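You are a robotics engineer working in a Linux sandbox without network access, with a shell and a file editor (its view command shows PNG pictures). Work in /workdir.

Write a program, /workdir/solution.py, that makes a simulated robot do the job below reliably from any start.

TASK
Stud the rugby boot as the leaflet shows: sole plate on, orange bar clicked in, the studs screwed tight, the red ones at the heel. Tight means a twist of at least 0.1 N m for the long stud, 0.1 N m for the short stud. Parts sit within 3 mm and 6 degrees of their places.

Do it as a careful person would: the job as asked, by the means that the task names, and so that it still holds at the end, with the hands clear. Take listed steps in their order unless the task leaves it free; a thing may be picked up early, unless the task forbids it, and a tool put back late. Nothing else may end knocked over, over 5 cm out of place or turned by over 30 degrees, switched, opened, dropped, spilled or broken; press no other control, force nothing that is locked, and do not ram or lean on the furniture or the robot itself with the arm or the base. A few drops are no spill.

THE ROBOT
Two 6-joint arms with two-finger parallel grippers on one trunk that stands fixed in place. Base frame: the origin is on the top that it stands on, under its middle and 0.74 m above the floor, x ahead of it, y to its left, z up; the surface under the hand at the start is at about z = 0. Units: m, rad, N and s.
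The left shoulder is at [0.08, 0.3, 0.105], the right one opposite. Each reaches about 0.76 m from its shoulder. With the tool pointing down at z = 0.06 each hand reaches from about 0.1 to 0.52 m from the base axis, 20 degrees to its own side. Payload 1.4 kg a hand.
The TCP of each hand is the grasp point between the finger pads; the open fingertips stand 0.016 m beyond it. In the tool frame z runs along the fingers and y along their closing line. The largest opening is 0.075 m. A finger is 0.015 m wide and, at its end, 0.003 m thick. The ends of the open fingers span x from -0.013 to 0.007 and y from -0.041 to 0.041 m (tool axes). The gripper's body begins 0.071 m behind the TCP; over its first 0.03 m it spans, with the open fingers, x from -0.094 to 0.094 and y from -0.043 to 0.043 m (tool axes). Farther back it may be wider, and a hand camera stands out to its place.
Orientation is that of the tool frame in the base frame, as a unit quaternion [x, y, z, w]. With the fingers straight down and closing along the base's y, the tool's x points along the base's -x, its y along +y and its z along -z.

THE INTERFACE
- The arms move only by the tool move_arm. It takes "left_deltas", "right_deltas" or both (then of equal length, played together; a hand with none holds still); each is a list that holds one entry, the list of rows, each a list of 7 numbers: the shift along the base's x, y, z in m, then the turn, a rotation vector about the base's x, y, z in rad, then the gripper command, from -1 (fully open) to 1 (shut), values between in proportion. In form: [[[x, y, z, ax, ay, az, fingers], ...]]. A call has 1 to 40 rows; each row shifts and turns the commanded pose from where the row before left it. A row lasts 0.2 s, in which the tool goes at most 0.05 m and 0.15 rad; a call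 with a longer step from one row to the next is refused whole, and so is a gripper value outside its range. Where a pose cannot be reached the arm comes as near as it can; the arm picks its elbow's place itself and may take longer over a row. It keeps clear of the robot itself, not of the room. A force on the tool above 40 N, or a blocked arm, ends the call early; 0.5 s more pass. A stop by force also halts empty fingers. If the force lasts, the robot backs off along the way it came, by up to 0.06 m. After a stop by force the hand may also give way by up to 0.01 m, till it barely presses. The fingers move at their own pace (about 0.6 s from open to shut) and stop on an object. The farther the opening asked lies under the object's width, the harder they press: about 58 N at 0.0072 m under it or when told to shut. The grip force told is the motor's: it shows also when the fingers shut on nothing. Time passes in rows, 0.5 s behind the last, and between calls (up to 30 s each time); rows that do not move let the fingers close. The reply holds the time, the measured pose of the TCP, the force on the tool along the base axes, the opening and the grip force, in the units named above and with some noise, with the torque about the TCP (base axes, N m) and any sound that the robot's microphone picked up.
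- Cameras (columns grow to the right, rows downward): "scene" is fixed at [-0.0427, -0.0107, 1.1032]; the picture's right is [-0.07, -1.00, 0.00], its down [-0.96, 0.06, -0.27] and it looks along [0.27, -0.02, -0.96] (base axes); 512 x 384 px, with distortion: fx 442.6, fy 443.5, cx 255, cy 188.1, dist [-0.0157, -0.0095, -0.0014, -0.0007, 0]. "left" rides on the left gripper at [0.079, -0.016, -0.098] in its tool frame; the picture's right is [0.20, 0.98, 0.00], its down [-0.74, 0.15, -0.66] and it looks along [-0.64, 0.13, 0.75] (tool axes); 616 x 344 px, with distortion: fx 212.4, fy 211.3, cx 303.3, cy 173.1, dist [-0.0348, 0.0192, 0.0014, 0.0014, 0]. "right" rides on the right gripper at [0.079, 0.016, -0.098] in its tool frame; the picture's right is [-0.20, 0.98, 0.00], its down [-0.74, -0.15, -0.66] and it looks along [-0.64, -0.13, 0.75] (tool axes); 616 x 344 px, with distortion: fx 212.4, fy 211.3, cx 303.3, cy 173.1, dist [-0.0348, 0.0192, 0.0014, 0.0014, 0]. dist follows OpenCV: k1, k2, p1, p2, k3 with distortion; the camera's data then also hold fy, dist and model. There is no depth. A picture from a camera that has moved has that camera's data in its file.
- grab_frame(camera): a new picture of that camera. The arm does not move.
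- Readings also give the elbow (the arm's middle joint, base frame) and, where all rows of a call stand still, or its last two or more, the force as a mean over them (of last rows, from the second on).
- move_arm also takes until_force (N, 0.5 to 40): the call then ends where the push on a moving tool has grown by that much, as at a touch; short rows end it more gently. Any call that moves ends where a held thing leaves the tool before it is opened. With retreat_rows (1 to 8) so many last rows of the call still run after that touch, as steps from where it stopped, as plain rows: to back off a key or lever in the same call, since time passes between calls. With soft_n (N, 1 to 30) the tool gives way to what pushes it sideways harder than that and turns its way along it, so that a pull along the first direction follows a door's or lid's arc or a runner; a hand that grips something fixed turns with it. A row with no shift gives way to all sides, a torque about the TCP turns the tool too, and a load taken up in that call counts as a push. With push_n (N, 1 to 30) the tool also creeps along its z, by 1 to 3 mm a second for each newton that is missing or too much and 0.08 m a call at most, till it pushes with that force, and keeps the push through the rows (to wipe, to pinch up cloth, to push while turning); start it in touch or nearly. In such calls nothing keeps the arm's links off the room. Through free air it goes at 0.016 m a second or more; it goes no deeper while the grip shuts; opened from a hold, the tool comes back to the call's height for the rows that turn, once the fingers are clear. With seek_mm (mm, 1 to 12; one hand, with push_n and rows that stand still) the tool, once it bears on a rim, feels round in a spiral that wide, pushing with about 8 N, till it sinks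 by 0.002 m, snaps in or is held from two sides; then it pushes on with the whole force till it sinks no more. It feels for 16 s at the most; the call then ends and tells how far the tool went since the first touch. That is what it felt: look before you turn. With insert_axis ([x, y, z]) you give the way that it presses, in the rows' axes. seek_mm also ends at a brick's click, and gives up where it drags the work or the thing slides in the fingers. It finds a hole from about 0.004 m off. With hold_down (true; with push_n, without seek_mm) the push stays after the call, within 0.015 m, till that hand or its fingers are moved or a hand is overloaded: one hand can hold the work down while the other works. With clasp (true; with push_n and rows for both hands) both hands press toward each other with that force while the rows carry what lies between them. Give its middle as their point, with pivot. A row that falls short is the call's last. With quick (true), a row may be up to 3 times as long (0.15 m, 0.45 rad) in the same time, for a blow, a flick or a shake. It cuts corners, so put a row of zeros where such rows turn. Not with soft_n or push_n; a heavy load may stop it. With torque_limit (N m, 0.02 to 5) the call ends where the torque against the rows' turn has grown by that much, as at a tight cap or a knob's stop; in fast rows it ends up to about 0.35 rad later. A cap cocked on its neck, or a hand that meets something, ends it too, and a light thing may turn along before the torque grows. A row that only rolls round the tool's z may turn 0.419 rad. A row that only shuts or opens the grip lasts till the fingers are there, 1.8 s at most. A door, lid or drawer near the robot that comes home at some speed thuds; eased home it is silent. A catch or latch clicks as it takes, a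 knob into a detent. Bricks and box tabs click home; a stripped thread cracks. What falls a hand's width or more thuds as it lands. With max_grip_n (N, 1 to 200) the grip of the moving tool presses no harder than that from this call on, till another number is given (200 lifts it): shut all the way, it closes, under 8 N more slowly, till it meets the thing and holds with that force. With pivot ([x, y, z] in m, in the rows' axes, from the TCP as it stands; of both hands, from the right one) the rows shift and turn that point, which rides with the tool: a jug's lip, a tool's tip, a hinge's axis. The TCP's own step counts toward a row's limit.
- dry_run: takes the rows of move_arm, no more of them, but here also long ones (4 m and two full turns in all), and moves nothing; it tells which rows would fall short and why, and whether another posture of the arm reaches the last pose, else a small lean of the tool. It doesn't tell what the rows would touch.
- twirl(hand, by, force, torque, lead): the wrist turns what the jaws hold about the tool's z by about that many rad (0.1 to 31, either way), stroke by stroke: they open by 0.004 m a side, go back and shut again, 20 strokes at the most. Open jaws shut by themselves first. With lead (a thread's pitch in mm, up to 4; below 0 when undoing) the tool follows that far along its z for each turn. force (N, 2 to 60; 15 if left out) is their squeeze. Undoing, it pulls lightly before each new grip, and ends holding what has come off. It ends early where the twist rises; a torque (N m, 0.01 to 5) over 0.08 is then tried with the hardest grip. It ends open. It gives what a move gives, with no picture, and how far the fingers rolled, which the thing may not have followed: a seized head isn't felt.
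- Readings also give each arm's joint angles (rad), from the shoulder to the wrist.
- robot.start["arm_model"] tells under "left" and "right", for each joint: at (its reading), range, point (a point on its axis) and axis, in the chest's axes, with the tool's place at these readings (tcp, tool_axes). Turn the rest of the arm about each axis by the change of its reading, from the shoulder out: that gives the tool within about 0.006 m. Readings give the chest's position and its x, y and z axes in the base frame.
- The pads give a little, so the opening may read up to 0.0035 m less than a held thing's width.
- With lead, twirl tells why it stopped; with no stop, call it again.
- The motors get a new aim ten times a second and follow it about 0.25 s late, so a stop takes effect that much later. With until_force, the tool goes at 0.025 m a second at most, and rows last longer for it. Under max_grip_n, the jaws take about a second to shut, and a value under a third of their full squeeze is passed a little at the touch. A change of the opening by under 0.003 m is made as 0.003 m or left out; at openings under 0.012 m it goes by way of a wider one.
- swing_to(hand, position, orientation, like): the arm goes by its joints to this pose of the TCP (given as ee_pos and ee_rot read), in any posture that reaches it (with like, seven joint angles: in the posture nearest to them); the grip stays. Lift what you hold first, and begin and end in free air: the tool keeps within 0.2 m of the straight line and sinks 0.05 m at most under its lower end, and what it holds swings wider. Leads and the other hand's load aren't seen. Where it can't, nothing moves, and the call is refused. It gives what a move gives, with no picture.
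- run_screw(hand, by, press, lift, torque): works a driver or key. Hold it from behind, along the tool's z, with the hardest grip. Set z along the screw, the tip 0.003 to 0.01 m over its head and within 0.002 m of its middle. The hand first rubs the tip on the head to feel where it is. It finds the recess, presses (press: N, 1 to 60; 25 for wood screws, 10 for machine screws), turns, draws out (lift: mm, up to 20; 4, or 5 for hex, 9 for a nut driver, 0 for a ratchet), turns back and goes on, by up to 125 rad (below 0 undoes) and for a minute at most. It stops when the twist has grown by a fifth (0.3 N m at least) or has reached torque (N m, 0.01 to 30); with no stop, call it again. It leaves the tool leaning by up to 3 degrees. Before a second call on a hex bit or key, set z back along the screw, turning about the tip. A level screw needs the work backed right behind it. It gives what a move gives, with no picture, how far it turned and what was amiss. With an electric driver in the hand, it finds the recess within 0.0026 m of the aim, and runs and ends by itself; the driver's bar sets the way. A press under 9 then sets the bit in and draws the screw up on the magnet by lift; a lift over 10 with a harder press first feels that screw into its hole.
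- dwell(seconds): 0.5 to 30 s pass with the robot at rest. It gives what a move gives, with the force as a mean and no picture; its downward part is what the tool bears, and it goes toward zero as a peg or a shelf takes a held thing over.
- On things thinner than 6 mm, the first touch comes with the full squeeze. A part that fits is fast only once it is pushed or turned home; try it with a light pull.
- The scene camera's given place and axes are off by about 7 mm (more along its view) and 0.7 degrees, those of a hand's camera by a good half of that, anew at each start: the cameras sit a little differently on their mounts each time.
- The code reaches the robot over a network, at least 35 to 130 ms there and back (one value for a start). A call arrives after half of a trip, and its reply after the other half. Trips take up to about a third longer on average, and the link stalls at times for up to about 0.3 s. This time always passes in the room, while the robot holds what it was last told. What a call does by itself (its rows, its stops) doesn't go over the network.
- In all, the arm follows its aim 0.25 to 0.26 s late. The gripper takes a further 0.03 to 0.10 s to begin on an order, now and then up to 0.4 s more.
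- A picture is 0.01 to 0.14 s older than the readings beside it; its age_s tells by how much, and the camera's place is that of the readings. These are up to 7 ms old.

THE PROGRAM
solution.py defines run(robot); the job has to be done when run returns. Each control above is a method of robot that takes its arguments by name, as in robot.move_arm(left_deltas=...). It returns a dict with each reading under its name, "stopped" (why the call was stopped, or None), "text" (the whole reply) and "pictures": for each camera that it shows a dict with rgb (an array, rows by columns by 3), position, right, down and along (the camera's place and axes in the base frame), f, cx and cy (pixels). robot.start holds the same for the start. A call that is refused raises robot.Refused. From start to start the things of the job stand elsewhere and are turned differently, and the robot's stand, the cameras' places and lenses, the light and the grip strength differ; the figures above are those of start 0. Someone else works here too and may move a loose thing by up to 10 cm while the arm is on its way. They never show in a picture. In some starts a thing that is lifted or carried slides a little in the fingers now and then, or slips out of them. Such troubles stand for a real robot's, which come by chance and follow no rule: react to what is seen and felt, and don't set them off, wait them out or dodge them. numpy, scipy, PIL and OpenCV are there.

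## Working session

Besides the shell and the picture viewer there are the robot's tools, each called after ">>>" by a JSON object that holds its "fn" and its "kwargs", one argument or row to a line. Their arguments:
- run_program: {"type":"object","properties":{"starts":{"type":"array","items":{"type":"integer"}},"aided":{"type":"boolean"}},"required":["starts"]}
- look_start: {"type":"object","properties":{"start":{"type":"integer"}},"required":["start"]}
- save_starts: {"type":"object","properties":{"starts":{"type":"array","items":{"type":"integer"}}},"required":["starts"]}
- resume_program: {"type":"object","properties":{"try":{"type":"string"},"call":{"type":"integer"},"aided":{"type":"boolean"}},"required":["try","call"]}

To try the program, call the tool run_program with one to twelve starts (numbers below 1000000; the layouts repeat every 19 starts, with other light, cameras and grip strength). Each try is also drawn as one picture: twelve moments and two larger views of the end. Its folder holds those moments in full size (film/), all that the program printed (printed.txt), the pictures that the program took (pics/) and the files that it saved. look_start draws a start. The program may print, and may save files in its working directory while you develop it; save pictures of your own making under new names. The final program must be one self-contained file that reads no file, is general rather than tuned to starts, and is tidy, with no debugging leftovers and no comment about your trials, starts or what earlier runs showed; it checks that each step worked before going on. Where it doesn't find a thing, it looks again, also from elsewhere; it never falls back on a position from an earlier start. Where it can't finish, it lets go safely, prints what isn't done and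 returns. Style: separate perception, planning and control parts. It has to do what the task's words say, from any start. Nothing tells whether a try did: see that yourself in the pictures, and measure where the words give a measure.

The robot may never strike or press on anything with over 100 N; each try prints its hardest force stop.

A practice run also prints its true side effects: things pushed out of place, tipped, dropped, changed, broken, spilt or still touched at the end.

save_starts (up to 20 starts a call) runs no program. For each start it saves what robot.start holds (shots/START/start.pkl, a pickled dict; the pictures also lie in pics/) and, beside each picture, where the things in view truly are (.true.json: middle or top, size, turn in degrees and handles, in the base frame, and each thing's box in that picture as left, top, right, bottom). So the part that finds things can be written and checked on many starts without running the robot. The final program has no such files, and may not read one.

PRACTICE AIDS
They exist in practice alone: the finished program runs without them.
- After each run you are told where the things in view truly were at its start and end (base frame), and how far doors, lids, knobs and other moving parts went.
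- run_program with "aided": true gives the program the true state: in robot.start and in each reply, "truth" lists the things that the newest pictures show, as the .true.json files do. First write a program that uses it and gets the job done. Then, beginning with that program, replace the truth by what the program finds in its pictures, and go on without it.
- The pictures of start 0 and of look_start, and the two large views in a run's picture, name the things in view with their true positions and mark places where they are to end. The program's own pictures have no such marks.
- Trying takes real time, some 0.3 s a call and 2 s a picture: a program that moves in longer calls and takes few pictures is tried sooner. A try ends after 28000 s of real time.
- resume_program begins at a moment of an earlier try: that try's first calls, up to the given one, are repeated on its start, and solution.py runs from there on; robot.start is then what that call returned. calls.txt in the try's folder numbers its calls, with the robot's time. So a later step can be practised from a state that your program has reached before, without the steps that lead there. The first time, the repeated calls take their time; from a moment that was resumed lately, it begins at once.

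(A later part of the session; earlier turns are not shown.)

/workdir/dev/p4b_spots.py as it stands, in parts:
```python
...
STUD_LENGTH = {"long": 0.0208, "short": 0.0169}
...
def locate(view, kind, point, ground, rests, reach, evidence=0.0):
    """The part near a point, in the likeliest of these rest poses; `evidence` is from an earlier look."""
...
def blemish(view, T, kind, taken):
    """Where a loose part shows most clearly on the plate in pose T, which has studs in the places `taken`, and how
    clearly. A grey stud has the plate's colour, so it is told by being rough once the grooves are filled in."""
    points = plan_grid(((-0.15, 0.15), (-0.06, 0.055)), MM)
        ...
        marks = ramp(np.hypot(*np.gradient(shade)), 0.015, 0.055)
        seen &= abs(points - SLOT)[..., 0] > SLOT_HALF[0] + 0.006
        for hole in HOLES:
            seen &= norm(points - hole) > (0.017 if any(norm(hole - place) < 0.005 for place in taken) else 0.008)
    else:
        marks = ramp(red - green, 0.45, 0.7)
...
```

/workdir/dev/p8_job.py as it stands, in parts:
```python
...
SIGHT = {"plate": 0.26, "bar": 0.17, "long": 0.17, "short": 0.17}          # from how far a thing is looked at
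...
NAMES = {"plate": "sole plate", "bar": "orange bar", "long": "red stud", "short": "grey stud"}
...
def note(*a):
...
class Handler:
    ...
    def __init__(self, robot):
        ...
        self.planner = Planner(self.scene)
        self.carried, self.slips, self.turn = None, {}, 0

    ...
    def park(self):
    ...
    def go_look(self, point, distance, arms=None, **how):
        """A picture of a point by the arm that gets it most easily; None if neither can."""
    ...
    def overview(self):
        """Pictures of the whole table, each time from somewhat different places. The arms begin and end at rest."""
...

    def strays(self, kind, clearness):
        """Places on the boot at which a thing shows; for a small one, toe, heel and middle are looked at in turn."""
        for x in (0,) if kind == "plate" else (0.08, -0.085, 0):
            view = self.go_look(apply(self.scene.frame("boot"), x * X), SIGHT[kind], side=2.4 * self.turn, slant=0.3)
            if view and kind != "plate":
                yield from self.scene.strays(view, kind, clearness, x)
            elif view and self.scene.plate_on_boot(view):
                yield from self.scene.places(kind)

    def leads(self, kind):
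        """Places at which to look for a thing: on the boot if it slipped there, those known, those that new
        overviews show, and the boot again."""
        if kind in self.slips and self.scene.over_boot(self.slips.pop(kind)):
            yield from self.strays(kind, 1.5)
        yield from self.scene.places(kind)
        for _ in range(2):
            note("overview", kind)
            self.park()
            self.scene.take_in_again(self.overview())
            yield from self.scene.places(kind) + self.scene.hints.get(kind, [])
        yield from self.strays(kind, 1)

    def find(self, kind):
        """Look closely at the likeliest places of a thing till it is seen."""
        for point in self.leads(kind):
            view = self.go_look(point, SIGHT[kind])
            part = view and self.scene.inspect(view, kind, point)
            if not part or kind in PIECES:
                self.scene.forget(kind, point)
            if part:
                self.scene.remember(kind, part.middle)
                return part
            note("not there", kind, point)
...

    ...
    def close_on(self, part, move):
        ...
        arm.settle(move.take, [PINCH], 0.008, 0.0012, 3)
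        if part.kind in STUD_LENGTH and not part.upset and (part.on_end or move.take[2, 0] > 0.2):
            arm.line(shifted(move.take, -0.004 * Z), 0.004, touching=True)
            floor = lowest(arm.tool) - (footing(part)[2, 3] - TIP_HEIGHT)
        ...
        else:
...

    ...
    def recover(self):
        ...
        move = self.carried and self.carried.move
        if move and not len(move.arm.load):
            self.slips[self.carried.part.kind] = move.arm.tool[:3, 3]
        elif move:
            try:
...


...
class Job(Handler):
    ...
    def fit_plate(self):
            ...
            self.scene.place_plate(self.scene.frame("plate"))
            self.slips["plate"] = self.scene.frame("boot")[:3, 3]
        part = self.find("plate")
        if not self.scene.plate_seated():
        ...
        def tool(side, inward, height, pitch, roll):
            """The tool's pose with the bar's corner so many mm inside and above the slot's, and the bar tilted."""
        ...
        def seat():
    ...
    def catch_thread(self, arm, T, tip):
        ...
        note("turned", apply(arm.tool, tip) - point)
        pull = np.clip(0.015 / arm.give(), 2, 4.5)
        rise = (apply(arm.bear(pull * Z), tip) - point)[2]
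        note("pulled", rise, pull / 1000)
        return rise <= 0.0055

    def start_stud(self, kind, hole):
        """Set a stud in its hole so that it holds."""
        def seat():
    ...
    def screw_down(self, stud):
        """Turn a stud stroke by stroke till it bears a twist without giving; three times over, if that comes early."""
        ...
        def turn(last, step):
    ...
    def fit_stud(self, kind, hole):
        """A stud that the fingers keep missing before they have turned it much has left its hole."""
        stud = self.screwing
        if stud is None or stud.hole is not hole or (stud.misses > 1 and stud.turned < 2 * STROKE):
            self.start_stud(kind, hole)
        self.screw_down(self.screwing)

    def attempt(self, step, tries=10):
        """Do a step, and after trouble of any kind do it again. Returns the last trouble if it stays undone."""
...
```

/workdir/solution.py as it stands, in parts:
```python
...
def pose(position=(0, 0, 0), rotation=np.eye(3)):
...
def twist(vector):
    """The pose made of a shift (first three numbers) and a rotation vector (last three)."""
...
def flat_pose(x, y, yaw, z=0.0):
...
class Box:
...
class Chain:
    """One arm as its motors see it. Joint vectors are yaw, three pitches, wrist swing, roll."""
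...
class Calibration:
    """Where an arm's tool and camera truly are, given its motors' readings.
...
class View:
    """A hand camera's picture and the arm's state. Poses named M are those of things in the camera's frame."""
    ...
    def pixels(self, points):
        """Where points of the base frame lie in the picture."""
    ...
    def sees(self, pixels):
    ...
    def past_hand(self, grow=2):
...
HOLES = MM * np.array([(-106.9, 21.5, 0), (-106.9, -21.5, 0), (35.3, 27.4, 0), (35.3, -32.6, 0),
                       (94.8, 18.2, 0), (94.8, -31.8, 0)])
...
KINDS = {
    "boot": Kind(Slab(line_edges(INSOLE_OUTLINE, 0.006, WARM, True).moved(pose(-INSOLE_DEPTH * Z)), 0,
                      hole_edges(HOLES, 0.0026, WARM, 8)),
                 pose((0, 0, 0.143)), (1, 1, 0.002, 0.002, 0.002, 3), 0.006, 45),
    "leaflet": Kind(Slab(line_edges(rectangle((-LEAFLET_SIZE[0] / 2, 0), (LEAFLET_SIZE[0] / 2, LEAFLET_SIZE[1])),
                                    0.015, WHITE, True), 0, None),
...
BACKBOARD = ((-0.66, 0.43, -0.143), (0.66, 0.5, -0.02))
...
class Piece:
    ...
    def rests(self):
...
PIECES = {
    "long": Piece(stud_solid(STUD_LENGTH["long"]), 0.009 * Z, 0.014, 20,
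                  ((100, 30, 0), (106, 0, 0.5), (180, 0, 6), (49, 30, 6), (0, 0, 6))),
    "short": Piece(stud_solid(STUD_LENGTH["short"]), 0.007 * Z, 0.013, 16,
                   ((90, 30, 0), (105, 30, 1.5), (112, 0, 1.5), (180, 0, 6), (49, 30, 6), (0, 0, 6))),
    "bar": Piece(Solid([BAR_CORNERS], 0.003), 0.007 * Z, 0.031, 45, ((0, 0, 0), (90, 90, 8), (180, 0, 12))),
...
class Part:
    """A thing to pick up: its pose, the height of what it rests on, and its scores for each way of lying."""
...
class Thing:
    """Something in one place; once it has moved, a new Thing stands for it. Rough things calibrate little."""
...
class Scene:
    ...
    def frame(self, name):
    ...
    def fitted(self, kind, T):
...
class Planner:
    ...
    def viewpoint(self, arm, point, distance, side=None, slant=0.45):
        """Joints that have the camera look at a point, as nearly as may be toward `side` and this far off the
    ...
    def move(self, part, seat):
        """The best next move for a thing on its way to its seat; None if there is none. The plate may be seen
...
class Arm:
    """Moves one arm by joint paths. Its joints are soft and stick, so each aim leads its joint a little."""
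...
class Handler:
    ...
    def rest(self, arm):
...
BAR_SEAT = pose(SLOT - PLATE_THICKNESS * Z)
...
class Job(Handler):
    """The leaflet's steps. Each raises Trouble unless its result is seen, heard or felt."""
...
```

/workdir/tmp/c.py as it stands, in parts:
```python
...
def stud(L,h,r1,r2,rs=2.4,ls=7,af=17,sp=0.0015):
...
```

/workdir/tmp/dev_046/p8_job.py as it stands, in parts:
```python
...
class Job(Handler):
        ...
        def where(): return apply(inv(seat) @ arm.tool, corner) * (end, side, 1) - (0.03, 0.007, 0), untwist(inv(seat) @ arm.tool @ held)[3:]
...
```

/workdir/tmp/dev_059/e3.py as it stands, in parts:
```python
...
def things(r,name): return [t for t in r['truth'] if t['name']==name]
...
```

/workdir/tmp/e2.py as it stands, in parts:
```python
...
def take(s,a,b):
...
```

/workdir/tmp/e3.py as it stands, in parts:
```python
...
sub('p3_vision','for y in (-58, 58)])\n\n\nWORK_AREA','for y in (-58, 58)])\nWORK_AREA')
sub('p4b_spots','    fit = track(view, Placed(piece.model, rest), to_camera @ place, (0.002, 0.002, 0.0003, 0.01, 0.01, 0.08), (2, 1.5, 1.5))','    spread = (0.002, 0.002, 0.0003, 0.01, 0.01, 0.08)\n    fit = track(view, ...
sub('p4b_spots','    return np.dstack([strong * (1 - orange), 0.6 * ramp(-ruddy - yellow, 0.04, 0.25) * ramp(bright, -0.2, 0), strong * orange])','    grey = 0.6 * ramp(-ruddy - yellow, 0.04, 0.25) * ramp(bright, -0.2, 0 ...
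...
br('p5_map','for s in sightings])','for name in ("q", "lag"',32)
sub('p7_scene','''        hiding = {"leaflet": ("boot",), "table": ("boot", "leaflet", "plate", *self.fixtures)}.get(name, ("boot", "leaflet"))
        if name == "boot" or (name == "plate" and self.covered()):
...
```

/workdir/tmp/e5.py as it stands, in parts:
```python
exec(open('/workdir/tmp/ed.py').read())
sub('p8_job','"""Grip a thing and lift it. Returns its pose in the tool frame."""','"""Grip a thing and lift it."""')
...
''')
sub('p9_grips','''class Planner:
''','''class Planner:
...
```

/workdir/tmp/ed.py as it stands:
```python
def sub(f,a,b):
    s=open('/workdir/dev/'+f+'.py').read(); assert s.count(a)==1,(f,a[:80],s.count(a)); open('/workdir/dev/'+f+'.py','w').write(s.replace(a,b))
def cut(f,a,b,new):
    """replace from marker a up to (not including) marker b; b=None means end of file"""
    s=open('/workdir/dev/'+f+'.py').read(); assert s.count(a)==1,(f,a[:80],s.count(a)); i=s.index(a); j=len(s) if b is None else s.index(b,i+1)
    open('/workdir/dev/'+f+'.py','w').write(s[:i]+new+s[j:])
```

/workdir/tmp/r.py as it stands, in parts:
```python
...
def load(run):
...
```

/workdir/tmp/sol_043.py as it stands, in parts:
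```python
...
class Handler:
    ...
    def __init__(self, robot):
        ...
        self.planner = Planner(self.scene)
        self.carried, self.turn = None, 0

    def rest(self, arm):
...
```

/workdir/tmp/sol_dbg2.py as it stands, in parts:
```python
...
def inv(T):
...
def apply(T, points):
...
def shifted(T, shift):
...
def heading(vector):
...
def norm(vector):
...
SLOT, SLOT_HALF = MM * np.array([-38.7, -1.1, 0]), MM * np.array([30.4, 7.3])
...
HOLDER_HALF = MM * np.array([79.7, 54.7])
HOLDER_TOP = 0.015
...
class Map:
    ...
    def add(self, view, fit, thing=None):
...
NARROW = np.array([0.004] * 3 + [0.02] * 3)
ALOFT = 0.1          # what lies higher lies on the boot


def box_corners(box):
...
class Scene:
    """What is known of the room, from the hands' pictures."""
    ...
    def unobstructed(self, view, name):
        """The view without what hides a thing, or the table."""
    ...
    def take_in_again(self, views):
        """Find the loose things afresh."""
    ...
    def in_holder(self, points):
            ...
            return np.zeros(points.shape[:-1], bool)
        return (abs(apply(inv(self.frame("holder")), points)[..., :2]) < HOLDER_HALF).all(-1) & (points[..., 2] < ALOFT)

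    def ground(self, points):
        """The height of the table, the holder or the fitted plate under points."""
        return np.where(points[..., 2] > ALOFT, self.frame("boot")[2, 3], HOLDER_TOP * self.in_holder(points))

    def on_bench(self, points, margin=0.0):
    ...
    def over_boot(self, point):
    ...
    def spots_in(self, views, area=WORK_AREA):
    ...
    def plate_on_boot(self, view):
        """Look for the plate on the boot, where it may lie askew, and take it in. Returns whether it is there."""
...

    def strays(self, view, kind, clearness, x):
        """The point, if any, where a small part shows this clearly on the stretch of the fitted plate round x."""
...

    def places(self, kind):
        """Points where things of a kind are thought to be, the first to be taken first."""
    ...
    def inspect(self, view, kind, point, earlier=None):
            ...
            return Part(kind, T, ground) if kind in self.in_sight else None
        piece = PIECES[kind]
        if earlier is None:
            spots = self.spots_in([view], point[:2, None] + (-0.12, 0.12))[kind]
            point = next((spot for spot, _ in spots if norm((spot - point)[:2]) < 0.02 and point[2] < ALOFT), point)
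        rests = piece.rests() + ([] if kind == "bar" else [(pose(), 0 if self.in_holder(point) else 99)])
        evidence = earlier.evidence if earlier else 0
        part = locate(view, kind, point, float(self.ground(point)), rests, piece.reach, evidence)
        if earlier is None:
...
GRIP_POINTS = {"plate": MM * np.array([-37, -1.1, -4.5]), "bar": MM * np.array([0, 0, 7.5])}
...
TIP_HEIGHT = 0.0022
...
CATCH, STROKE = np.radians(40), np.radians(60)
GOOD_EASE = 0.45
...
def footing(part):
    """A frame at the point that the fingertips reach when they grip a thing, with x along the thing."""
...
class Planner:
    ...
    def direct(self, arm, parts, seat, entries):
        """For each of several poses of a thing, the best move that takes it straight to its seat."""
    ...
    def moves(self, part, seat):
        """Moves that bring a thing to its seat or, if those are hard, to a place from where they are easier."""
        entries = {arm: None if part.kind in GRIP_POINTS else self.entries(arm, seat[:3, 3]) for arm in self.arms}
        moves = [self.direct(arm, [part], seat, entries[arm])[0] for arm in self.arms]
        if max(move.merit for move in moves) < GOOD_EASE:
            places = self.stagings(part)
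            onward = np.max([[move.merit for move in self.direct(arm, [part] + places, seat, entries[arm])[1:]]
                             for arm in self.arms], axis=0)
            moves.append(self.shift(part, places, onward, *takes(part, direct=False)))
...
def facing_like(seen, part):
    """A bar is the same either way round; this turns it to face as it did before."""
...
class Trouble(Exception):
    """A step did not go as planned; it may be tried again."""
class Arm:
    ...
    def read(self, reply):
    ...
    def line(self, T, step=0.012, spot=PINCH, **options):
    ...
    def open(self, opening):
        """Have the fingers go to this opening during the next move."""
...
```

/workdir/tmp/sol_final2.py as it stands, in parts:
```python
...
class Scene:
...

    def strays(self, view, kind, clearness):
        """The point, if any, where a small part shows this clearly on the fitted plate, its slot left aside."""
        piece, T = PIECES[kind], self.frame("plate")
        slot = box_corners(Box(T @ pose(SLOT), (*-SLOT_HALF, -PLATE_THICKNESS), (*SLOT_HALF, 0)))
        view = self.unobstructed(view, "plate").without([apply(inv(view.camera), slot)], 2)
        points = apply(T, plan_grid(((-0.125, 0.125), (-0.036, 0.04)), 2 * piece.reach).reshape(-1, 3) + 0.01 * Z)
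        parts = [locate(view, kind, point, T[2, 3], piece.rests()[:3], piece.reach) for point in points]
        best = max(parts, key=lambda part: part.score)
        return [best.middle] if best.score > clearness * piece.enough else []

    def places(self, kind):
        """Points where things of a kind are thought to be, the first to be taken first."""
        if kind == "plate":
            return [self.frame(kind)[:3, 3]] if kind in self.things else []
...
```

```bash
cd /workdir; cat tmp/ep.py; cat tmp/ep6.py; python tmp/ep6.py 61 | head -120
```

```text
import pickle,sys,glob,numpy as np
E=[]
for f in sorted(glob.glob(f'/workdir/runs/{sys.argv[1]}*/log.pkl')):
    run=f.split('/')[-2]
    if int(run[:3])<38: continue
    try: L=pickle.load(open(f,'rb'))
    except Exception as x: print(run,x); continue
    cur=None; lastplay=None; plan=None
    for i,(k,e) in enumerate(L):
        if k=='play':
            lastplay=e
            if cur is not None: cur['plays'].append({x:e[x] for x in ('tool','opening','force','torque','stopped','tag','clock','q','aim','text','hand')})
            continue
        if k!='note': continue
        t,a=e['tag'],e['a']
        if t=='at part': plan=a[0]
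        if t=='in hand' and a[0] in('long','short'):
            if cur is not None: cur['end']='again'; E.append(cur)
            cur=dict(run=run,clock=e['clock'],kind=a[0],held0=a[1],held=a[2],opening=lastplay['opening'],part=plan,taps=[],plays=[],turned=None,truth=e['truth'],tool=a[3])
        elif cur is not None:
            if t=='tap': cur['taps'].append((a,len(cur['plays'])))
            elif t=='turned': cur['turned']=a[0]; cur['iturn']=len(cur['plays'])
            elif t=='pulled': cur['pulled']=a
            elif t=='started': cur['end']='started'; E.append(cur); cur=None
            elif t=='trouble': cur['end']=a[0][:60]; E.append(cur); cur=None
        elif E and t=='trouble' and E[-1]['run']==run and E[-1]['end']=='started' and 'missed the stud' in a[0] and e['clock']-E[-1]['plays'][-1]['clock']<40: E[-1]['end']='FALSE'
    del L
pickle.dump(E,open(f'/workdir/tmp/ep{sys.argv[2]}.pkl','wb')); print(len(E))
import pickle,numpy as np,collections,sys
E=pickle.load(open(f'tmp/ep{sys.argv[1]}.pkl','rb'))
def lean(h): return np.degrees(np.arctan2(-h[0,2],-h[2,2]))
def ap(T,p): return T[:3,:3]@p+T[:3,3]
C=collections.defaultdict(collections.Counter); H=collections.defaultdict(list); prev=None
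for e in E:
    e['first']=not(prev and prev['end']=='again' and prev['run']==e['run']); prev=e
    if e['end'].startswith('(dr'): continue
    e['src']='end' if abs(e['part']['T'][2,2])>0.8 else 'lying'
    k=(e['src'],'corner' if e['opening']>0.0172 else 'flat',e['first']); C[k][e['end'][:20]]+=1
    if e['held'] is not None: H[k].append(np.r_[ap(e['held'],np.array([0,0,.004]))*1e3,len(e['taps'])])
for k,v in sorted(C.items()): print(k,dict(v),np.mean(H[k],0).round(1),np.std(H[k],0).round(1))
for name,sel in (('caught',lambda e:e['end']=='started'),('false',lambda e:e['end']=='FALSE'),('free',lambda e:e['end'] not in('started','FALSE'))):
    v=sorted((round(e['pulled'][0]*1e3,1),round(e['pulled'][1]*1e3,1)) for e in E if 'pulled' in e and sel(e)); print(name,len(v),' '.join('%.1f@%.1f'%x for x in (v[-12:] if name=='caught' else v)))
for e in E:
    if e['end']=='FALSE' or 'slipped' in e['end']:
        h=e['held']; print(e['run'],int(e['clock']),e['kind'],e['src'],e['end'],'op %.1f'%(e['opening']*1e3),'lean %.0f/%.0f'%(lean(e['held0']),lean(h)),'hex',(ap(e['held0'],np.array([0,0,.004]))*1e3).round(1),(ap(h,np.array([0,0,.004]))*1e3).round(1),'turned',e['turned'],e.get('pulled'))
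        print('   taps',' '.join(str((a[2]*1e3).round(1)) for a,n in e['taps']))
        print('   ',' '.join('%s:%.1f/%.0f%s'%(p['tag'][:4],p['opening']*1e3,np.linalg.norm(p['force']),'!'+p['text'][:80] if p['stopped'] else '') for p in e['plays'][-9:]))
('end', 'flat', False) {'started': 2} [ 0.3 -0.3 14.3  2. ] [0.5 0.  0.  0. ]
('end', 'flat', True) {'started': 23, 'again': 2} [ 2.   0.2 13.2  3.9] [1.4 0.3 0.7 3.3]
('lying', 'corner', False) {'again': 5, "the stud's thread do": 3, 'started': 7, 'the grey stud does n': 1} [ 2.1  0.  11.2  6.8] [2.  0.1 0.6 4.2]
('lying', 'corner', True) {'again': 14, 'started': 27, 'it slipped from the ': 2, 'FALSE': 3} [ 2.5 -0.  11.   3.1] [1.  0.1 0.8 2.5]
('lying', 'flat', False) {'started': 2, 'again': 1, "the stud's thread do": 1} [ 4.2  0.2 12.7  6.5] [1.8 0.7 1.  1.5]
caught 61 1.5@3.9 1.5@4.5 1.9@2.0 1.9@2.2 1.9@3.1 2.1@2.0 2.1@2.6 2.1@3.1 2.3@2.0 2.3@2.0 3.1@2.0 5.3@2.0
false 3 1.5@2.0 2.8@2.6 3.6@2.7
free 22 6.5@2.7 6.6@2.0 8.0@2.0 8.1@2.5 9.0@2.1 9.3@2.2 9.7@2.3 10.0@2.5 11.8@2.4 12.1@2.4 12.2@2.5 12.3@2.5 13.0@2.6 13.7@2.1 14.2@4.2 15.0@2.3 15.1@2.0 16.0@2.4 16.2@2.0 17.0@2.0 17.7@2.0 18.6@2.0
061_start218 351 long lying it slipped from the fingers op 18.2 lean 70/70 hex [ 0.8  0.  10. ] [ 0.5 -0.   9.4] turned None None
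   taps [ 0.9  2.7 -1.5] [ 0.1  0.1 -2. ]
    in h:18.2/4 tap:18.2/4 tap:18.2/3 tap:18.2/2 tap:18.2/6 tap:18.2/6 tap:18.2/4 tap:18.2/3 tap:0.0/1!heard: thud stopped in row 4 (left hand): the held thing left the tool; the comm
061_start223 1160 short lying FALSE op 18.2 lean 75/78 hex [3.6 0.  8.4] [3.2 0.1 8.2] turned [-0.00146563  0.00545828 -0.00896359] [np.float64(0.0028265095162260667), np.float64(0.002571597397893077)]
   taps [ 7.1 12.1 10.5] [-1.3 -3.5  5.6]
    tap:18.2/4 tap:18.2/2 tap:18.2/2 tap:18.2/3 tap:18.2/5 turn:18.2/4 turn:18.2/2 pull:32.2/2 pull:32.2/5
061_start224 2107 short lying it slipped from the fingers op 18.3 lean 59/62 hex [ 2.1  0.  11.4] [ 3.4  0.  12. ] turned None None
   taps [ 1.2  2.1 -1.8] [-0.   0.1 -2.7]
    in h:18.4/6 tap:18.3/5 tap:18.3/3 tap:18.3/4 tap:18.4/7 tap:18.3/4 tap:18.3/1 tap:18.3/5 tap:0.0/1!heard: thud stopped in row 3 (left hand): the held thing left the tool; the comm
061_start229 1493 short lying FALSE op 18.4 lean 59/60 hex [ 0.6  0.  10.3] [ 2.8  0.  11.8] turned [-0.00415323 -0.00067604 -0.00765347] [np.float64(0.0035583380985646784), np.float64(0.0027253798471365597)]
   taps [12.4 21.2 12.8] [-2.  -2.4  6.9]
    tap:18.4/3 tap:18.4/4 tap:18.4/3 tap:18.4/3 tap:18.4/7 turn:18.4/4 turn:18.4/2 pull:32.2/3 pull:32.2/8
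061_start229 2252 short lying FALSE op 18.4 lean 75/76 hex [ 3.   0.  10.4] [ 2.5  0.  10.2] turned [-0.00508156 -0.00011503 -0.01133952] [np.float64(0.0015072127071185382), np.float64(0.002)]
   taps [10.5  8.8 14.7] [-7.4 -2.7 10.9]
    tap:18.4/4 tap:18.4/4 tap:18.4/6 tap:18.4/4 tap:18.4/5 turn:18.4/4 turn:18.4/2 pull:32.2/2 pull:32.2/4
```

```bash
cd /workdir; python - <<'E'
import pickle,numpy as np
E=pickle.load(open('tmp/ep61.pkl','rb'))
for name,sel in (('caught',lambda e:e['end']=='started'),('false',lambda e:e['end']=='FALSE'),('free',lambda e:e['end'] not in('started','FALSE'))):
    v=sorted((round((e['pulled'][0]-e['turned'][2])*1e3,1),round(e['pulled'][0]*1e3,1),round(e['pulled'][1]*1e3,1)) for e in E if 'pulled' in e and sel(e)); print(name,len(v),' '.join('%.1f/%.1f@%.1f'%x for x in v))
E
```

```text
caught 61 1.0/0.7@4.3 1.1/-0.2@2.5 1.1/0.5@4.5 1.1/0.8@4.5 1.3/0.5@2.3 1.4/0.3@2.0 1.4/0.9@3.9 1.4/1.3@3.7 1.5/0.5@2.6 1.5/0.5@4.5 1.5/0.9@3.7 1.5/1.1@4.5 1.6/0.7@2.0 1.6/0.7@2.0 1.6/0.8@4.3 1.6/0.8@4.5 1.6/0.9@2.0 1.6/0.9@3.6 1.6/1.1@2.0 1.6/1.2@4.2 1.7/0.1@2.5 1.7/0.9@2.6 1.7/0.9@3.3 1.8/0.8@2.5 1.8/0.9@2.0 1.8/0.9@3.1 1.8/1.3@2.0 1.8/1.4@2.1 1.8/1.4@2.1 1.8/1.5@2.1 1.8/3.1@2.0 2.0/0.7@2.0 2.0/1.4@4.5 2.0/1.5@3.4 2.1/1.2@2.0 2.1/1.3@2.0 2.1/1.4@2.0 2.1/1.5@2.0 2.2/-2.5@2.6 2.2/-0.1@4.0 2.2/1.5@2.3 2.2/1.5@2.4 2.3/1.1@4.0 2.3/1.5@4.5 2.3/1.9@2.0 2.3/2.3@2.0 2.4/1.0@2.2 2.4/1.2@2.0 2.4/1.2@2.2 2.4/1.5@2.0 2.4/1.5@3.9 2.4/2.3@2.0 2.5/0.3@3.0 2.5/1.9@3.1 2.6/1.5@2.0 2.6/2.1@3.1 2.7/2.1@2.0 2.7/2.1@2.6 3.0/0.7@3.1 3.6/1.9@2.2 10.4/5.3@2.0
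false 3 11.2/3.6@2.7 11.8/2.8@2.6 12.8/1.5@2.0
free 22 7.2/8.0@2.0 8.3/6.6@2.0 9.3/9.0@2.1 10.4/10.0@2.5 10.5/9.7@2.3 10.7/6.5@2.7 12.8/9.3@2.2 13.1/12.2@2.5 13.4/12.1@2.4 13.8/13.0@2.6 14.0/11.8@2.4 14.1/12.3@2.5 15.0/14.2@4.2 15.0/15.0@2.3 15.5/13.7@2.1 16.1/15.1@2.0 16.8/8.1@2.5 17.0/16.0@2.4 17.1/16.2@2.0 17.4/17.0@2.0 17.7/17.7@2.0 18.6/18.6@2.0
```

View /workdir/start0/pics/000_scene.png

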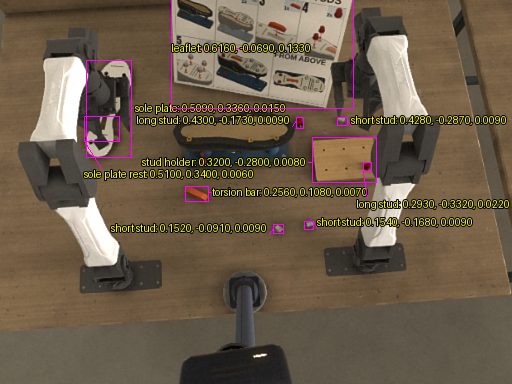

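```bash
cd /workdir; python - <<'E'
import pickle,glob,numpy as np,sys
sys.path.insert(0,'tmp')
from sol_dbg2 import *
# where dropped studs came to lie on the table, in the boot's frame
for f in sorted(glob.glob('runs/061*/log.pkl')):
    L=pickle.load(open(f,'rb')); seen=[]; first=[]; on=False
    for k,e in L:
        if k=='note' and 'boot' in e['things']: B=e['things']['boot']
        if k=='note' and e['tag']=='bar done': on=True
        if k=='view':
            for t in e['truth']:
                if t['name'].endswith('stud') and t['centre'][2]<0.03:
                    c=np.array(t['centre'])
                    if not any(norm(c-x)<0.015 for x in first+seen): (seen if on else first).append(c)
    print(f[9:17],'boot',B[:2,3].round(2),round(np.degrees(heading(B[:,0]))),[tuple((apply(inv(B),c)[:2]*100).round().astype(int).tolist()) for c in seen])
E
```

```text
start214 boot [0.32 0.05] -90 [(-14, -14), (22, -23), (9, -14), (-4, -14), (-22, -5), (31, -1), (36, 9), (12, -11), (27, 4), (-18, -14)]
start218 boot [0.36 0.04] -90 [(-5, 14), (-21, 26), (-23, 2), (-31, 14), (13, -12), (35, 11), (4, 9), (13, -21)]
start220 boot [0.37 0.1 ] -90 [(10, 13), (-22, -2), (-31, 3), (-13, 12), (23, -1)]
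start221 boot [ 0.37 -0.  ] -90 [(45, 4), (34, 17), (32, 4), (36, 9), (5, -19), (4, -14)]
start223 boot [ 0.37 -0.11] -91 [(16, 13), (8, -14), (8, 7), (3, -15)]
start224 boot [0.37 0.1 ] -90 [(18, -23), (-22, -9), (-22, -4), (23, -22), (18, -8), (4, 6), (-4, -13)]
start226 boot [0.33 0.05] -90 [(0, -15), (28, 17), (-9, -15), (23, 8), (-13, -15), (-4, -15)]
start227 boot [ 0.37 -0.  ] -91 [(-1, 12), (-23, 3), (45, -1), (13, -19), (45, 8), (4, -15), (22, 8), (9, -15)]
start229 boot [ 0.38 -0.  ] -90 [(32, -15), (5, -15), (22, 12), (9, -15)]
start230 boot [ 0.4  -0.07] 180 [(26, 6), (21, -29), (16, 11), (21, -3), (28, 3), (3, -20)]
start231 boot [0.37 0.05] -89 [(14, -23), (24, -9), (-4, -12), (1, -18), (-17, -13), (14, -14), (10, 13)]
start232 boot [ 0.37 -0.  ] -90 [(40, 9), (31, 13), (13, -14), (22, -19), (0, -15), (4, -15), (9, -15)]
```

```bash
cd /workdir; cat > tmp/lane.py <<'E'
import pickle,glob,numpy as np,sys,time
sys.path.insert(0,'/workdir')
from solution import *
class R:
    Refused=Exception
def mk(f):
    L=pickle.load(open(f,'rb')); r=R(); r.start=L[0][1]
    for p in r.start['pictures'].values(): p['rgb']=np.zeros((384,512,3),np.uint8)
    job=Job(r); e=[e for k,e in L if k=='note' and e['tag']=='bar done'][0]
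    for k,T in e['things'].items(): job.scene.things[k]=Thing(k,T,KINDS[k].spread)
    job.scene.fixtures["board"] = [Box(job.scene.frame("boot"), *BACKBOARD)]
    job.scene.fitted('bar',job.scene.frame('plate')@BAR_SEAT)
    for a in job.arms: a.q=a.rest.copy()
    return job
if __name__=='__main__':
  for n in sys.argv[1:]:
    job=mk(f'/workdir/runs/061_start{n}/log.pkl'); B=job.scene.frame('boot')
    print(n,'leaflet',apply(inv(B),job.scene.frame('leaflet')[:3,3]).round(2))
    for x in (-0.1,0.04,0.1):
        row=[]
        for y in (0.06,0.075,0.09,0.12,-0.065,-0.08):
            p=apply(B,np.array([x,y,-0.134])); part=Part('short',flat_pose(*p[:2],np.random.rand()*6)@PIECES['short'].rests()[0][0],0)
            c=min(job.planner.viewpoint(a,p,0.2,slant=0.2)[1] for a in job.arms)
            m=job.planner.move(part,job.scene.frame('plate')@pose(HOLES[2]))
            row.append('y%.3f v%.1f %s'%(y,c,m and '%.2f'%m.merit))
        print('  ',x,' | '.join(row),flush=True)
E
./mk; (timeout 550 python tmp/lane.py 224 > tmp/o1.txt 2>&1 &  timeout 550 python tmp/lane.py 223 > tmp/o2.txt 2>&1; wait); cat tmp/o1.txt tmp/o2.txt
```

```text
224 leaflet [ 0.07  0.25 -0.13]
   -0.1 y0.060 v1.6 None | y0.075 v1.6 0.23 | y0.090 v0.6 0.42 | y0.120 v0.5 0.46 | y-0.065 v0.8 0.16 | y-0.080 v0.5 0.42
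   0.04 y0.060 v1.7 None | y0.075 v1.7 0.17 | y0.090 v1.7 0.30 | y0.120 v0.7 0.40 | y-0.065 v0.9 0.03 | y-0.080 v0.9 0.69
   0.1 y0.060 v1.8 None | y0.075 v0.7 0.91 | y0.090 v0.7 0.39 | y0.120 v0.7 0.40 | y-0.065 v0.9 0.05 | y-0.080 v0.9 0.33
223 leaflet [ 0.06  0.2  -0.14]
   -0.1 y0.060 v1.8 None | y0.075 v1.8 0.31 | y0.090 v0.7 0.39 | y0.120 v0.7 0.47 | y-0.065 v0.9 0.34 | y-0.080 v0.9 0.97
   0.04 y0.060 v1.7 None | y0.075 v1.7 0.32 | y0.090 v1.7 0.41 | y0.120 v0.7 0.42 | y-0.065 v0.9 0.08 | y-0.080 v0.9 0.37
   0.1 y0.060 v1.7 None | y0.075 v0.6 0.27 | y0.090 v0.6 0.97 | y0.120 v0.5 0.44 | y-0.065 v0.9 0.02 | y-0.080 v0.5 0.71
```

```bash
cd /workdir; python - <<'E'
exec(open('/workdir/tmp/ed.py').read())
sub('p4b_spots','''        seen &= abs(points - SLOT)[..., 0] > SLOT_HALF[0] + 0.006
        for hole in HOLES:
            seen &= norm(points - hole) > (0.017 if any(norm(hole - place) < 0.005 for place in taken) else 0.008)
''','''        seen &= abs(points - SLOT)[..., 0] > SLOT_HALF[0] + 0.006
        for place, radius in [(hole, 0.008) for hole in HOLES] + [(place, 0.017) for place in taken]:
            seen &= norm(points - place) > radius
''')
sub('p4b_spots','which has studs in the places `taken`, and how\n    clearly.','which has fittings in the places `taken`, and\n    how clearly.')
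cut('p7_scene','    def strays(self, view','    def places(self','''    def strays(self, view, kind, clearness):
        """The point, if any, where a small part shows this clearly on the fitted plate."""
        T = self.frame("plate")
        taken = [apply(inv(T), box.T[:3, 3]) for box in self.fixtures["fittings"]]
        point, clear = blemish(self.unobstructed(view, "plate"), T, kind, taken)
        note("stray", point, clear)
        return [point] if clear > clearness else []

    def spots_near(self, view, kind, point):
        """The points on the table round this one where a small part shows, the clearest first."""
        return [spot for spot, _ in self.spots_in([view], point[:2, None] + (-0.12, 0.12))[kind]]

''')
sub('p7_scene','''        piece = PIECES[kind]
        if earlier is None:
            spots = self.spots_in([view], point[:2, None] + (-0.12, 0.12))[kind]
            point = next((spot for spot, _ in spots if norm((spot - point)[:2]) < 0.02 and point[2] < ALOFT), point)
''','''        piece = PIECES[kind]
        if point[2] > ALOFT:          # edges tell little on the plate; a grip for a lying part also takes a standing one
            return earlier or next((locate(view, kind, spot, self.frame("plate")[2, 3], piece.rests()[:2], 0.004)
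                                    for spot in self.strays(view, kind, FAINT)), None)
        if earlier is None:
            point = next((spot for spot in self.spots_near(view, kind, point) if norm((spot - point)[:2]) < 0.02), point)
''')
sub('p7_scene','''        """The height of the table, the holder or the fitted plate under points."""
        return np.where(points[..., 2] > ALOFT, self.frame("boot")[2, 3], HOLDER_TOP * self.in_holder(points))
''','''        """The height of the table or the holder under points."""
        return HOLDER_TOP * self.in_holder(points)
''')
sub('p7_scene',''' < HOLDER_HALF).all(-1) & (points[..., 2] < ALOFT)''',''' < HOLDER_HALF).all(-1)''')
sub('p7_scene','''ALOFT = 0.1          # what lies higher lies on the boot
''','''ALOFT = 0.1          # what lies higher lies on the boot
CLEAR, FAINT = 0.15, 0.1          # how a loose part may show on the plate
''')
cut('p8_job','    def strays(self, kind','    def find(self','''    def strays(self, kind, clearness):
        """Places on the boot at which a thing shows; for a small one, toe, heel and middle are looked at in turn."""
        for x in (0,) if kind == "plate" else (0.07, -0.085, 0):
            view = self.go_look(apply(self.scene.frame("boot"), x * X), SIGHT[kind], side=2.4 * self.turn, slant=0.3)
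            if view and kind != "plate":
                yield from self.scene.strays(view, kind, clearness)
            elif view and self.scene.plate_on_boot(view):
                yield from self.scene.places(kind)

    def nooks(self, kind):
        """Places round the boot's foot, hidden from afar, at which a small part shows."""
        for y, x in itertools.product((0.08, -0.08), (0.08, -0.08)) if kind in PIECES else ():
            point = apply(self.scene.frame("boot"), np.array([x, y, -0.134]))
            view = self.go_look(point, 0.22, slant=0.2)
            yield from self.scene.spots_near(view, kind, point)[:2] if view else ()

    def leads(self, kind):
        """Places at which to look for a thing: on the boot if it slipped there, those known, those that new
        overviews show, and then on and round the boot."""
        if self.slips[kind]:
            self.slips[kind] -= 1
            yield from self.strays(kind, CLEAR)
            self.slips[kind] = 0
        yield from self.scene.places(kind)
        for search in (self.nooks(kind), self.strays(kind, FAINT)):
            note("overview", kind)
            self.park()
            self.scene.take_in_again(self.overview())
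            yield from self.scene.places(kind) + self.scene.hints.get(kind, [])
            yield from search

''')
sub('p8_job','self.carried, self.slips, self.turn = None, {}, 0','''self.carried, self.turn = None, 0
        self.slips = dict.fromkeys(NAMES, 0)          # in how many more searches the boot is looked at first''')
sub('p8_job','''        if move and not len(move.arm.load):
            self.slips[self.carried.part.kind] = move.arm.tool[:3, 3]
''','''        if move and not len(move.arm.load):
            self.slips[self.carried.part.kind] += 3 * self.scene.over_boot(move.arm.tool[:3, 3])
''')
sub('p8_job','''            self.slips["plate"] = self.scene.frame("boot")[:3, 3]
''','''            self.slips["plate"] = 1
''')
sub('p8_job','''        if part.kind in STUD_LENGTH and not part.upset and (part.on_end or move.take[2, 0] > 0.2):
''','''        low = part.kind in STUD_LENGTH and footing(part)[2, 3] < part.ground + 2 * TIP_HEIGHT
        if low and (part.on_end or move.take[2, 0] > 0.2):
''')
sub('p8_job','''        pull = np.clip(0.015 / arm.give(), 2, 4.5)
        rise = (apply(arm.bear(pull * Z), tip) - point)[2]
        note("pulled", rise, pull / 1000)
        return rise <= 0.0055
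''','''        low, pull = apply(arm.tool, tip), np.clip(0.021 / arm.give(), 2.5, 6)
        rise = (apply(arm.bear(pull * Z), tip) - low)[2]
        note("pulled", rise, pull / 1000)
        return rise < 0.007
''')
sub('p8_job','''        stud = self.screwing
        if stud is None or stud.hole is not hole or (stud.misses > 1 and stud.turned < 2 * STROKE):
            self.start_stud(kind, hole)
''','''        if self.screwing and self.screwing.misses > 1 and self.screwing.turned < 2 * STROKE:
            self.screwing, self.slips[kind] = None, 3
        if self.screwing is None:
            self.start_stud(kind, hole)
''')
sub('p8_job','''        self.screw_down(self.screwing)
''','''        self.screw_down(self.screwing)
        self.screwing = None
''')
sub('p9_grips','''        """Moves that bring a thing to its seat or, if those are hard, to a place from where they are easier."""
        entries = {arm: None if part.kind in GRIP_POINTS else self.entries(arm, seat[:3, 3]) for arm in self.arms}
        moves = [self.direct(arm, [part], seat, entries[arm])[0] for arm in self.arms]
        if max(move.merit for move in moves) < GOOD_EASE:
''','''        """Moves that bring a thing to its seat or, if those are hard, to a place from where they are easier.
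        It is not sure how a small part lies on the plate, so that one goes to the table first."""
        entries = {arm: None if part.kind in GRIP_POINTS else self.entries(arm, seat[:3, 3]) for arm in self.arms}
        stray = part.kind in PIECES and part.ground > ALOFT
        moves = [self.direct(arm, [part], seat, entries[arm])[0] for arm in self.arms if not stray]
        if stray or max(move.merit for move in moves) < GOOD_EASE:
''')
E
grep -n "ground(\|in_holder(\|rests()" dev/p*.py; sed -n '/def screw_down/,/def attempt/p' dev/p8_job.py | tail -22
```

```text
dev/p7_scene.py:156:    def in_holder(self, points):
dev/p7_scene.py:161:    def ground(self, points):
dev/p7_scene.py:163:        return HOLDER_TOP * self.in_holder(points)
dev/p7_scene.py:173:        points[..., 2] = self.ground(points) + 0.012
dev/p7_scene.py:247:            return earlier or next((locate(view, kind, spot, self.frame("plate")[2, 3], piece.rests()[:2], 0.004)
dev/p7_scene.py:251:        rests = piece.rests() + ([] if kind == "bar" else [(pose(), 0 if self.in_holder(point) else 99)])
dev/p7_scene.py:253:        part = locate(view, kind, point, float(self.ground(point)), rests, piece.reach, evidence)
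            else:
                tight = self.stroke(arm, stud, turn, yaw - STROKE)
                patience, stalls = 1, (stalls + 1) * tight
                if stalls > (0 if stud.height < 0.001 else 2):
                    break
            arm.follow(turn(stud.facing(yaw), 0.14), grip=STROKE_OPENING)
        else:
            raise Trouble("the stud does not get tight")
        arm.friction, arm.offset = friction, np.zeros(6)
        self.scene.fitted(stud.kind, self.scene.frame("plate") @ pose(stud.hole))
        self.let_go(arm, STROKE_OPENING)

    def fit_stud(self, kind, hole):
        """A stud that the fingers keep missing before they have turned it much has left its hole."""
        if self.screwing and self.screwing.misses > 1 and self.screwing.turned < 2 * STROKE:
            self.screwing, self.slips[kind] = None, 3
        if self.screwing is None:
            self.start_stud(kind, hole)
        self.screw_down(self.screwing)
        self.screwing = None

    def attempt(self, step, tries=10):
```

```bash
cd /workdir; ./mk; cat > tmp/sm7.py <<'E'
import pickle,glob,numpy as np,sys,cv2
sys.path.insert(0,'/workdir')
from solution import *
def mkview(e,start):
    ch=Chain(start['arm_model'][e['hand']],np.array(start['chest position']))
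    cal=Calibration(ch,twist(np.array(Arm.MOUNTS[e['hand']]))); cal.values=e['values']
    p=dict(e['pic']); p['rgb']=cv2.imdecode(p['rgb'],1)
    return View(p,cal,e['q'],e['lag'],e['opening']).past_hand()
if __name__=='__main__':
  for f in sorted(glob.glob('runs/061*/log.pkl')):
    L=pickle.load(open(f,'rb')); last=None; out=[]; n=0; T=None
    for k,e in L:
        if k=='view' and e['hand']:
            last=e
            if T is not None and n<3:
                v=mkview(e,L[0][1])
                if v.sees(v.pixels(apply(T,SLOT)[None]))[0]: p,s=blemish(v,T,'bar',[]); out.append('bar %.2f %s'%(s,((apply(inv(T),p)-SLOT)*1e3).round())); n+=1
        if k=='note' and e['tag']=='plate off' and 'plate' in e['things'] and e['things']['plate'][2,3]>0.1:
            out.append('empty %.2f'%blemish(mkview(last,L[0][1]),e['things']['plate'],'bar',[])[1])
        if k=='note' and e['tag']=='bar done': T=e['things']['plate']
    print(f[9:17],out)
E
python tmp/sm7.py
```

```text
start214 ['empty 0.00', 'bar 0.00 [-0. -5.  7.]', 'bar 0.68 [-24. -27.   7.]', 'bar 0.76 [-247. -474.    7.]']
start218 ['empty 0.00', 'bar 0.70 [  3. -23.   7.]', 'bar 0.00 [195. 390.   7.]', 'bar 0.45 [-6. -0.  7.]']
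start220 ['empty 0.00', 'bar 0.41 [-475. -811.    7.]', 'bar 0.45 [-6. -1.  7.]', 'bar 0.45 [-1. -1.  7.]']
start221 ['empty 0.00', 'bar 0.71 [ -4. -27.   7.]', 'bar 0.00 [19. 82.  7.]', 'bar 0.71 [  0. -22.   7.]']
start223 ['empty 0.00', 'bar 0.70 [ -6. -19.   7.]', 'bar 0.00 [557. 861.   7.]', 'bar 0.65 [-1. -3.  7.]']
start224 ['empty 0.00', 'bar 0.60 [  1. -15.   7.]', 'bar 0.76 [ 14. -55.   7.]', 'bar 0.64 [12. -9.  7.]']
start226 ['empty 0.00', 'bar 0.73 [ -61. -120.    7.]', 'bar 0.45 [-6.  0.  7.]', 'bar 0.45 [-1. -0.  7.]']
start227 ['empty 0.00', 'bar 0.00 [ 16. -18.   7.]', 'bar 0.73 [-18. -38.   7.]', 'bar 0.00 [448. 506.   7.]']
start229 ['empty 0.00', 'bar 0.73 [ -1. -21.   7.]', 'bar 0.50 [  -9. -226.    7.]', 'bar 0.72 [ 0. -4.  7.]']
start230 ['empty 0.00', 'bar 0.71 [-8. 31.  7.]', 'bar 0.12 [-61. 234.   7.]', 'bar 0.42 [  68. -120.    7.]']
start231 ['empty 0.00', 'bar 0.34 [511. 945.   7.]', 'bar 0.54 [2. 1. 7.]', 'bar 0.49 [-4. -0.  7.]']
start232 ['empty 0.00', 'empty 0.00', 'empty 0.00', 'bar 0.76 [  1. -46.   7.]', 'bar 0.08 [-4. 47.  7.]', 'bar 0.70 [-3. -4.  7.]']
```

```bash
cd /workdir; cat > dev/y10.py <<'E'

# forced faults: parts are let go on the plate, the last stud beside the boot; studs get only a few strokes
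_tap=Job.tap_in; DONE=set(); _start=Job.start_stud; _stroke=Job.stroke; _fitted=Scene.fitted; _tuck=Job.tuck_in
def start_stud(job,kind,hole):
    job.hole=hole; return _start(job,kind,hole)
def tap_in(job,arm,T,tip,doubt):
    key=tuple(job.hole); last=key==tuple(HOLES[-1])
    if key in DONE or (not last and (job.carried.part.on_end or (job.hole[0]<0 and RNG.uniform()<0.5))):
        DONE.add(key); return _tap(job,arm,T,tip,doubt)
    DONE.add(key)
    R=job.scene.frame('plate')[:3,:3]
    if last:
        off=R@(np.array([RNG.uniform(0.02,0.08),0.075,0])-job.hole)
        try: arm.line(shifted(T,off+0.04*Z),0.012,tip)
        except Trouble: pass
    else:
        goal=np.array([np.clip(job.hole[0],-0.1,0.08),-0.005*(job.hole[0]>0),0]); d=goal-job.hole
        off=R@(d*RNG.uniform(0.3,0.7)+np.r_[RNG.uniform(-0.004,0.004,2),0])
        arm.line(shifted(T,off+0.006*Z),0.008,tip); arm.lower(0.007-0.006*(RNG.uniform()<0.5),tip)
    arm.load=(); arm.grip(0.03)
    raise Trouble('(dropped on purpose)')
def tuck_in(job,arm,seat,held):
    if 'bar' in DONE or RNG.uniform()<0.4:
        DONE.add('bar'); return _tuck(job,arm,seat,held)
    DONE.add('bar')
    seat=facing_like(Part("bar", seat, 0), Part("bar", arm.tool @ held, 0)).T
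    arm.line(shifted(seat@flat_pose(RNG.uniform(-0.01,0.01),RNG.uniform(-0.003,0.003),RNG.uniform(-0.15,0.15))@inv(held),0.009*Z),0.008)
    arm.load=(); arm.grip(0.03)
    raise Trouble('(dropped on purpose)')
def stroke(job,arm,stud,turn,last):
    return _stroke(job,arm,stud,turn,last) or stud.turned>1.5*STROKE
def fitted(scene,kind,T): _fitted(scene,kind,shifted(T,0.0045*Z*(kind!='bar')))
Job.tap_in=tap_in; Job.start_stud=start_stud; Job.stroke=stroke; Scene.fitted=fitted; Job.tuck_in=tuck_in
_work=work
def work(robot):
    global RNG
    RNG=np.random.default_rng(int(abs(robot.start['left_ee_pos'][0]*1e4+robot.start['right_ee_pos'][2]*1e7)))
    _attempt=Job.attempt
    Job.attempt=lambda job,step,tries=5: _attempt(job,step,5)
    _work(robot)
E
python - <<'E'
exec(open('/workdir/tmp/ed.py').read())
sub('p7_scene','taken = [apply(inv(T), box.T[:3, 3]) for box in self.fixtures["fittings"]]','taken = [apply(inv(T), box.T[:3, 3]) * (1, 1, 0) for box in self.fixtures["fittings"]]')
E
./mk dev/y10.py; python - <<'E'
import sys; sys.path.insert(0,'/workdir/tmp'); sys.path.insert(0,'/workdir')
from lane import *
job=mk('/workdir/runs/061_start224/log.pkl')
P=job.scene.frame('plate')
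for kind in PIECES:
    part=Part(kind,P@flat_pose(0.06,0,1)@PIECES[kind].rests()[0][0],P[2,3])
    t=time.time(); m=job.planner.move(part,P@pose(HOLES[3])); print(kind,m and (m.merit,m.final,m.leave[:3,3]),time.time()-t)
E
```

```text
long (np.float64(0.3647851346416417), False, array([0.2338, 0.0509, 0.0197])) 2.502877950668335
short (np.float64(0.44456311332038906), False, array([0.2327, 0.0492, 0.0197])) 3.0208969116210938
bar (np.float64(0.6764927636308373), False, array([0.1886, 0.0918, 0.0201])) 4.136701345443726
```

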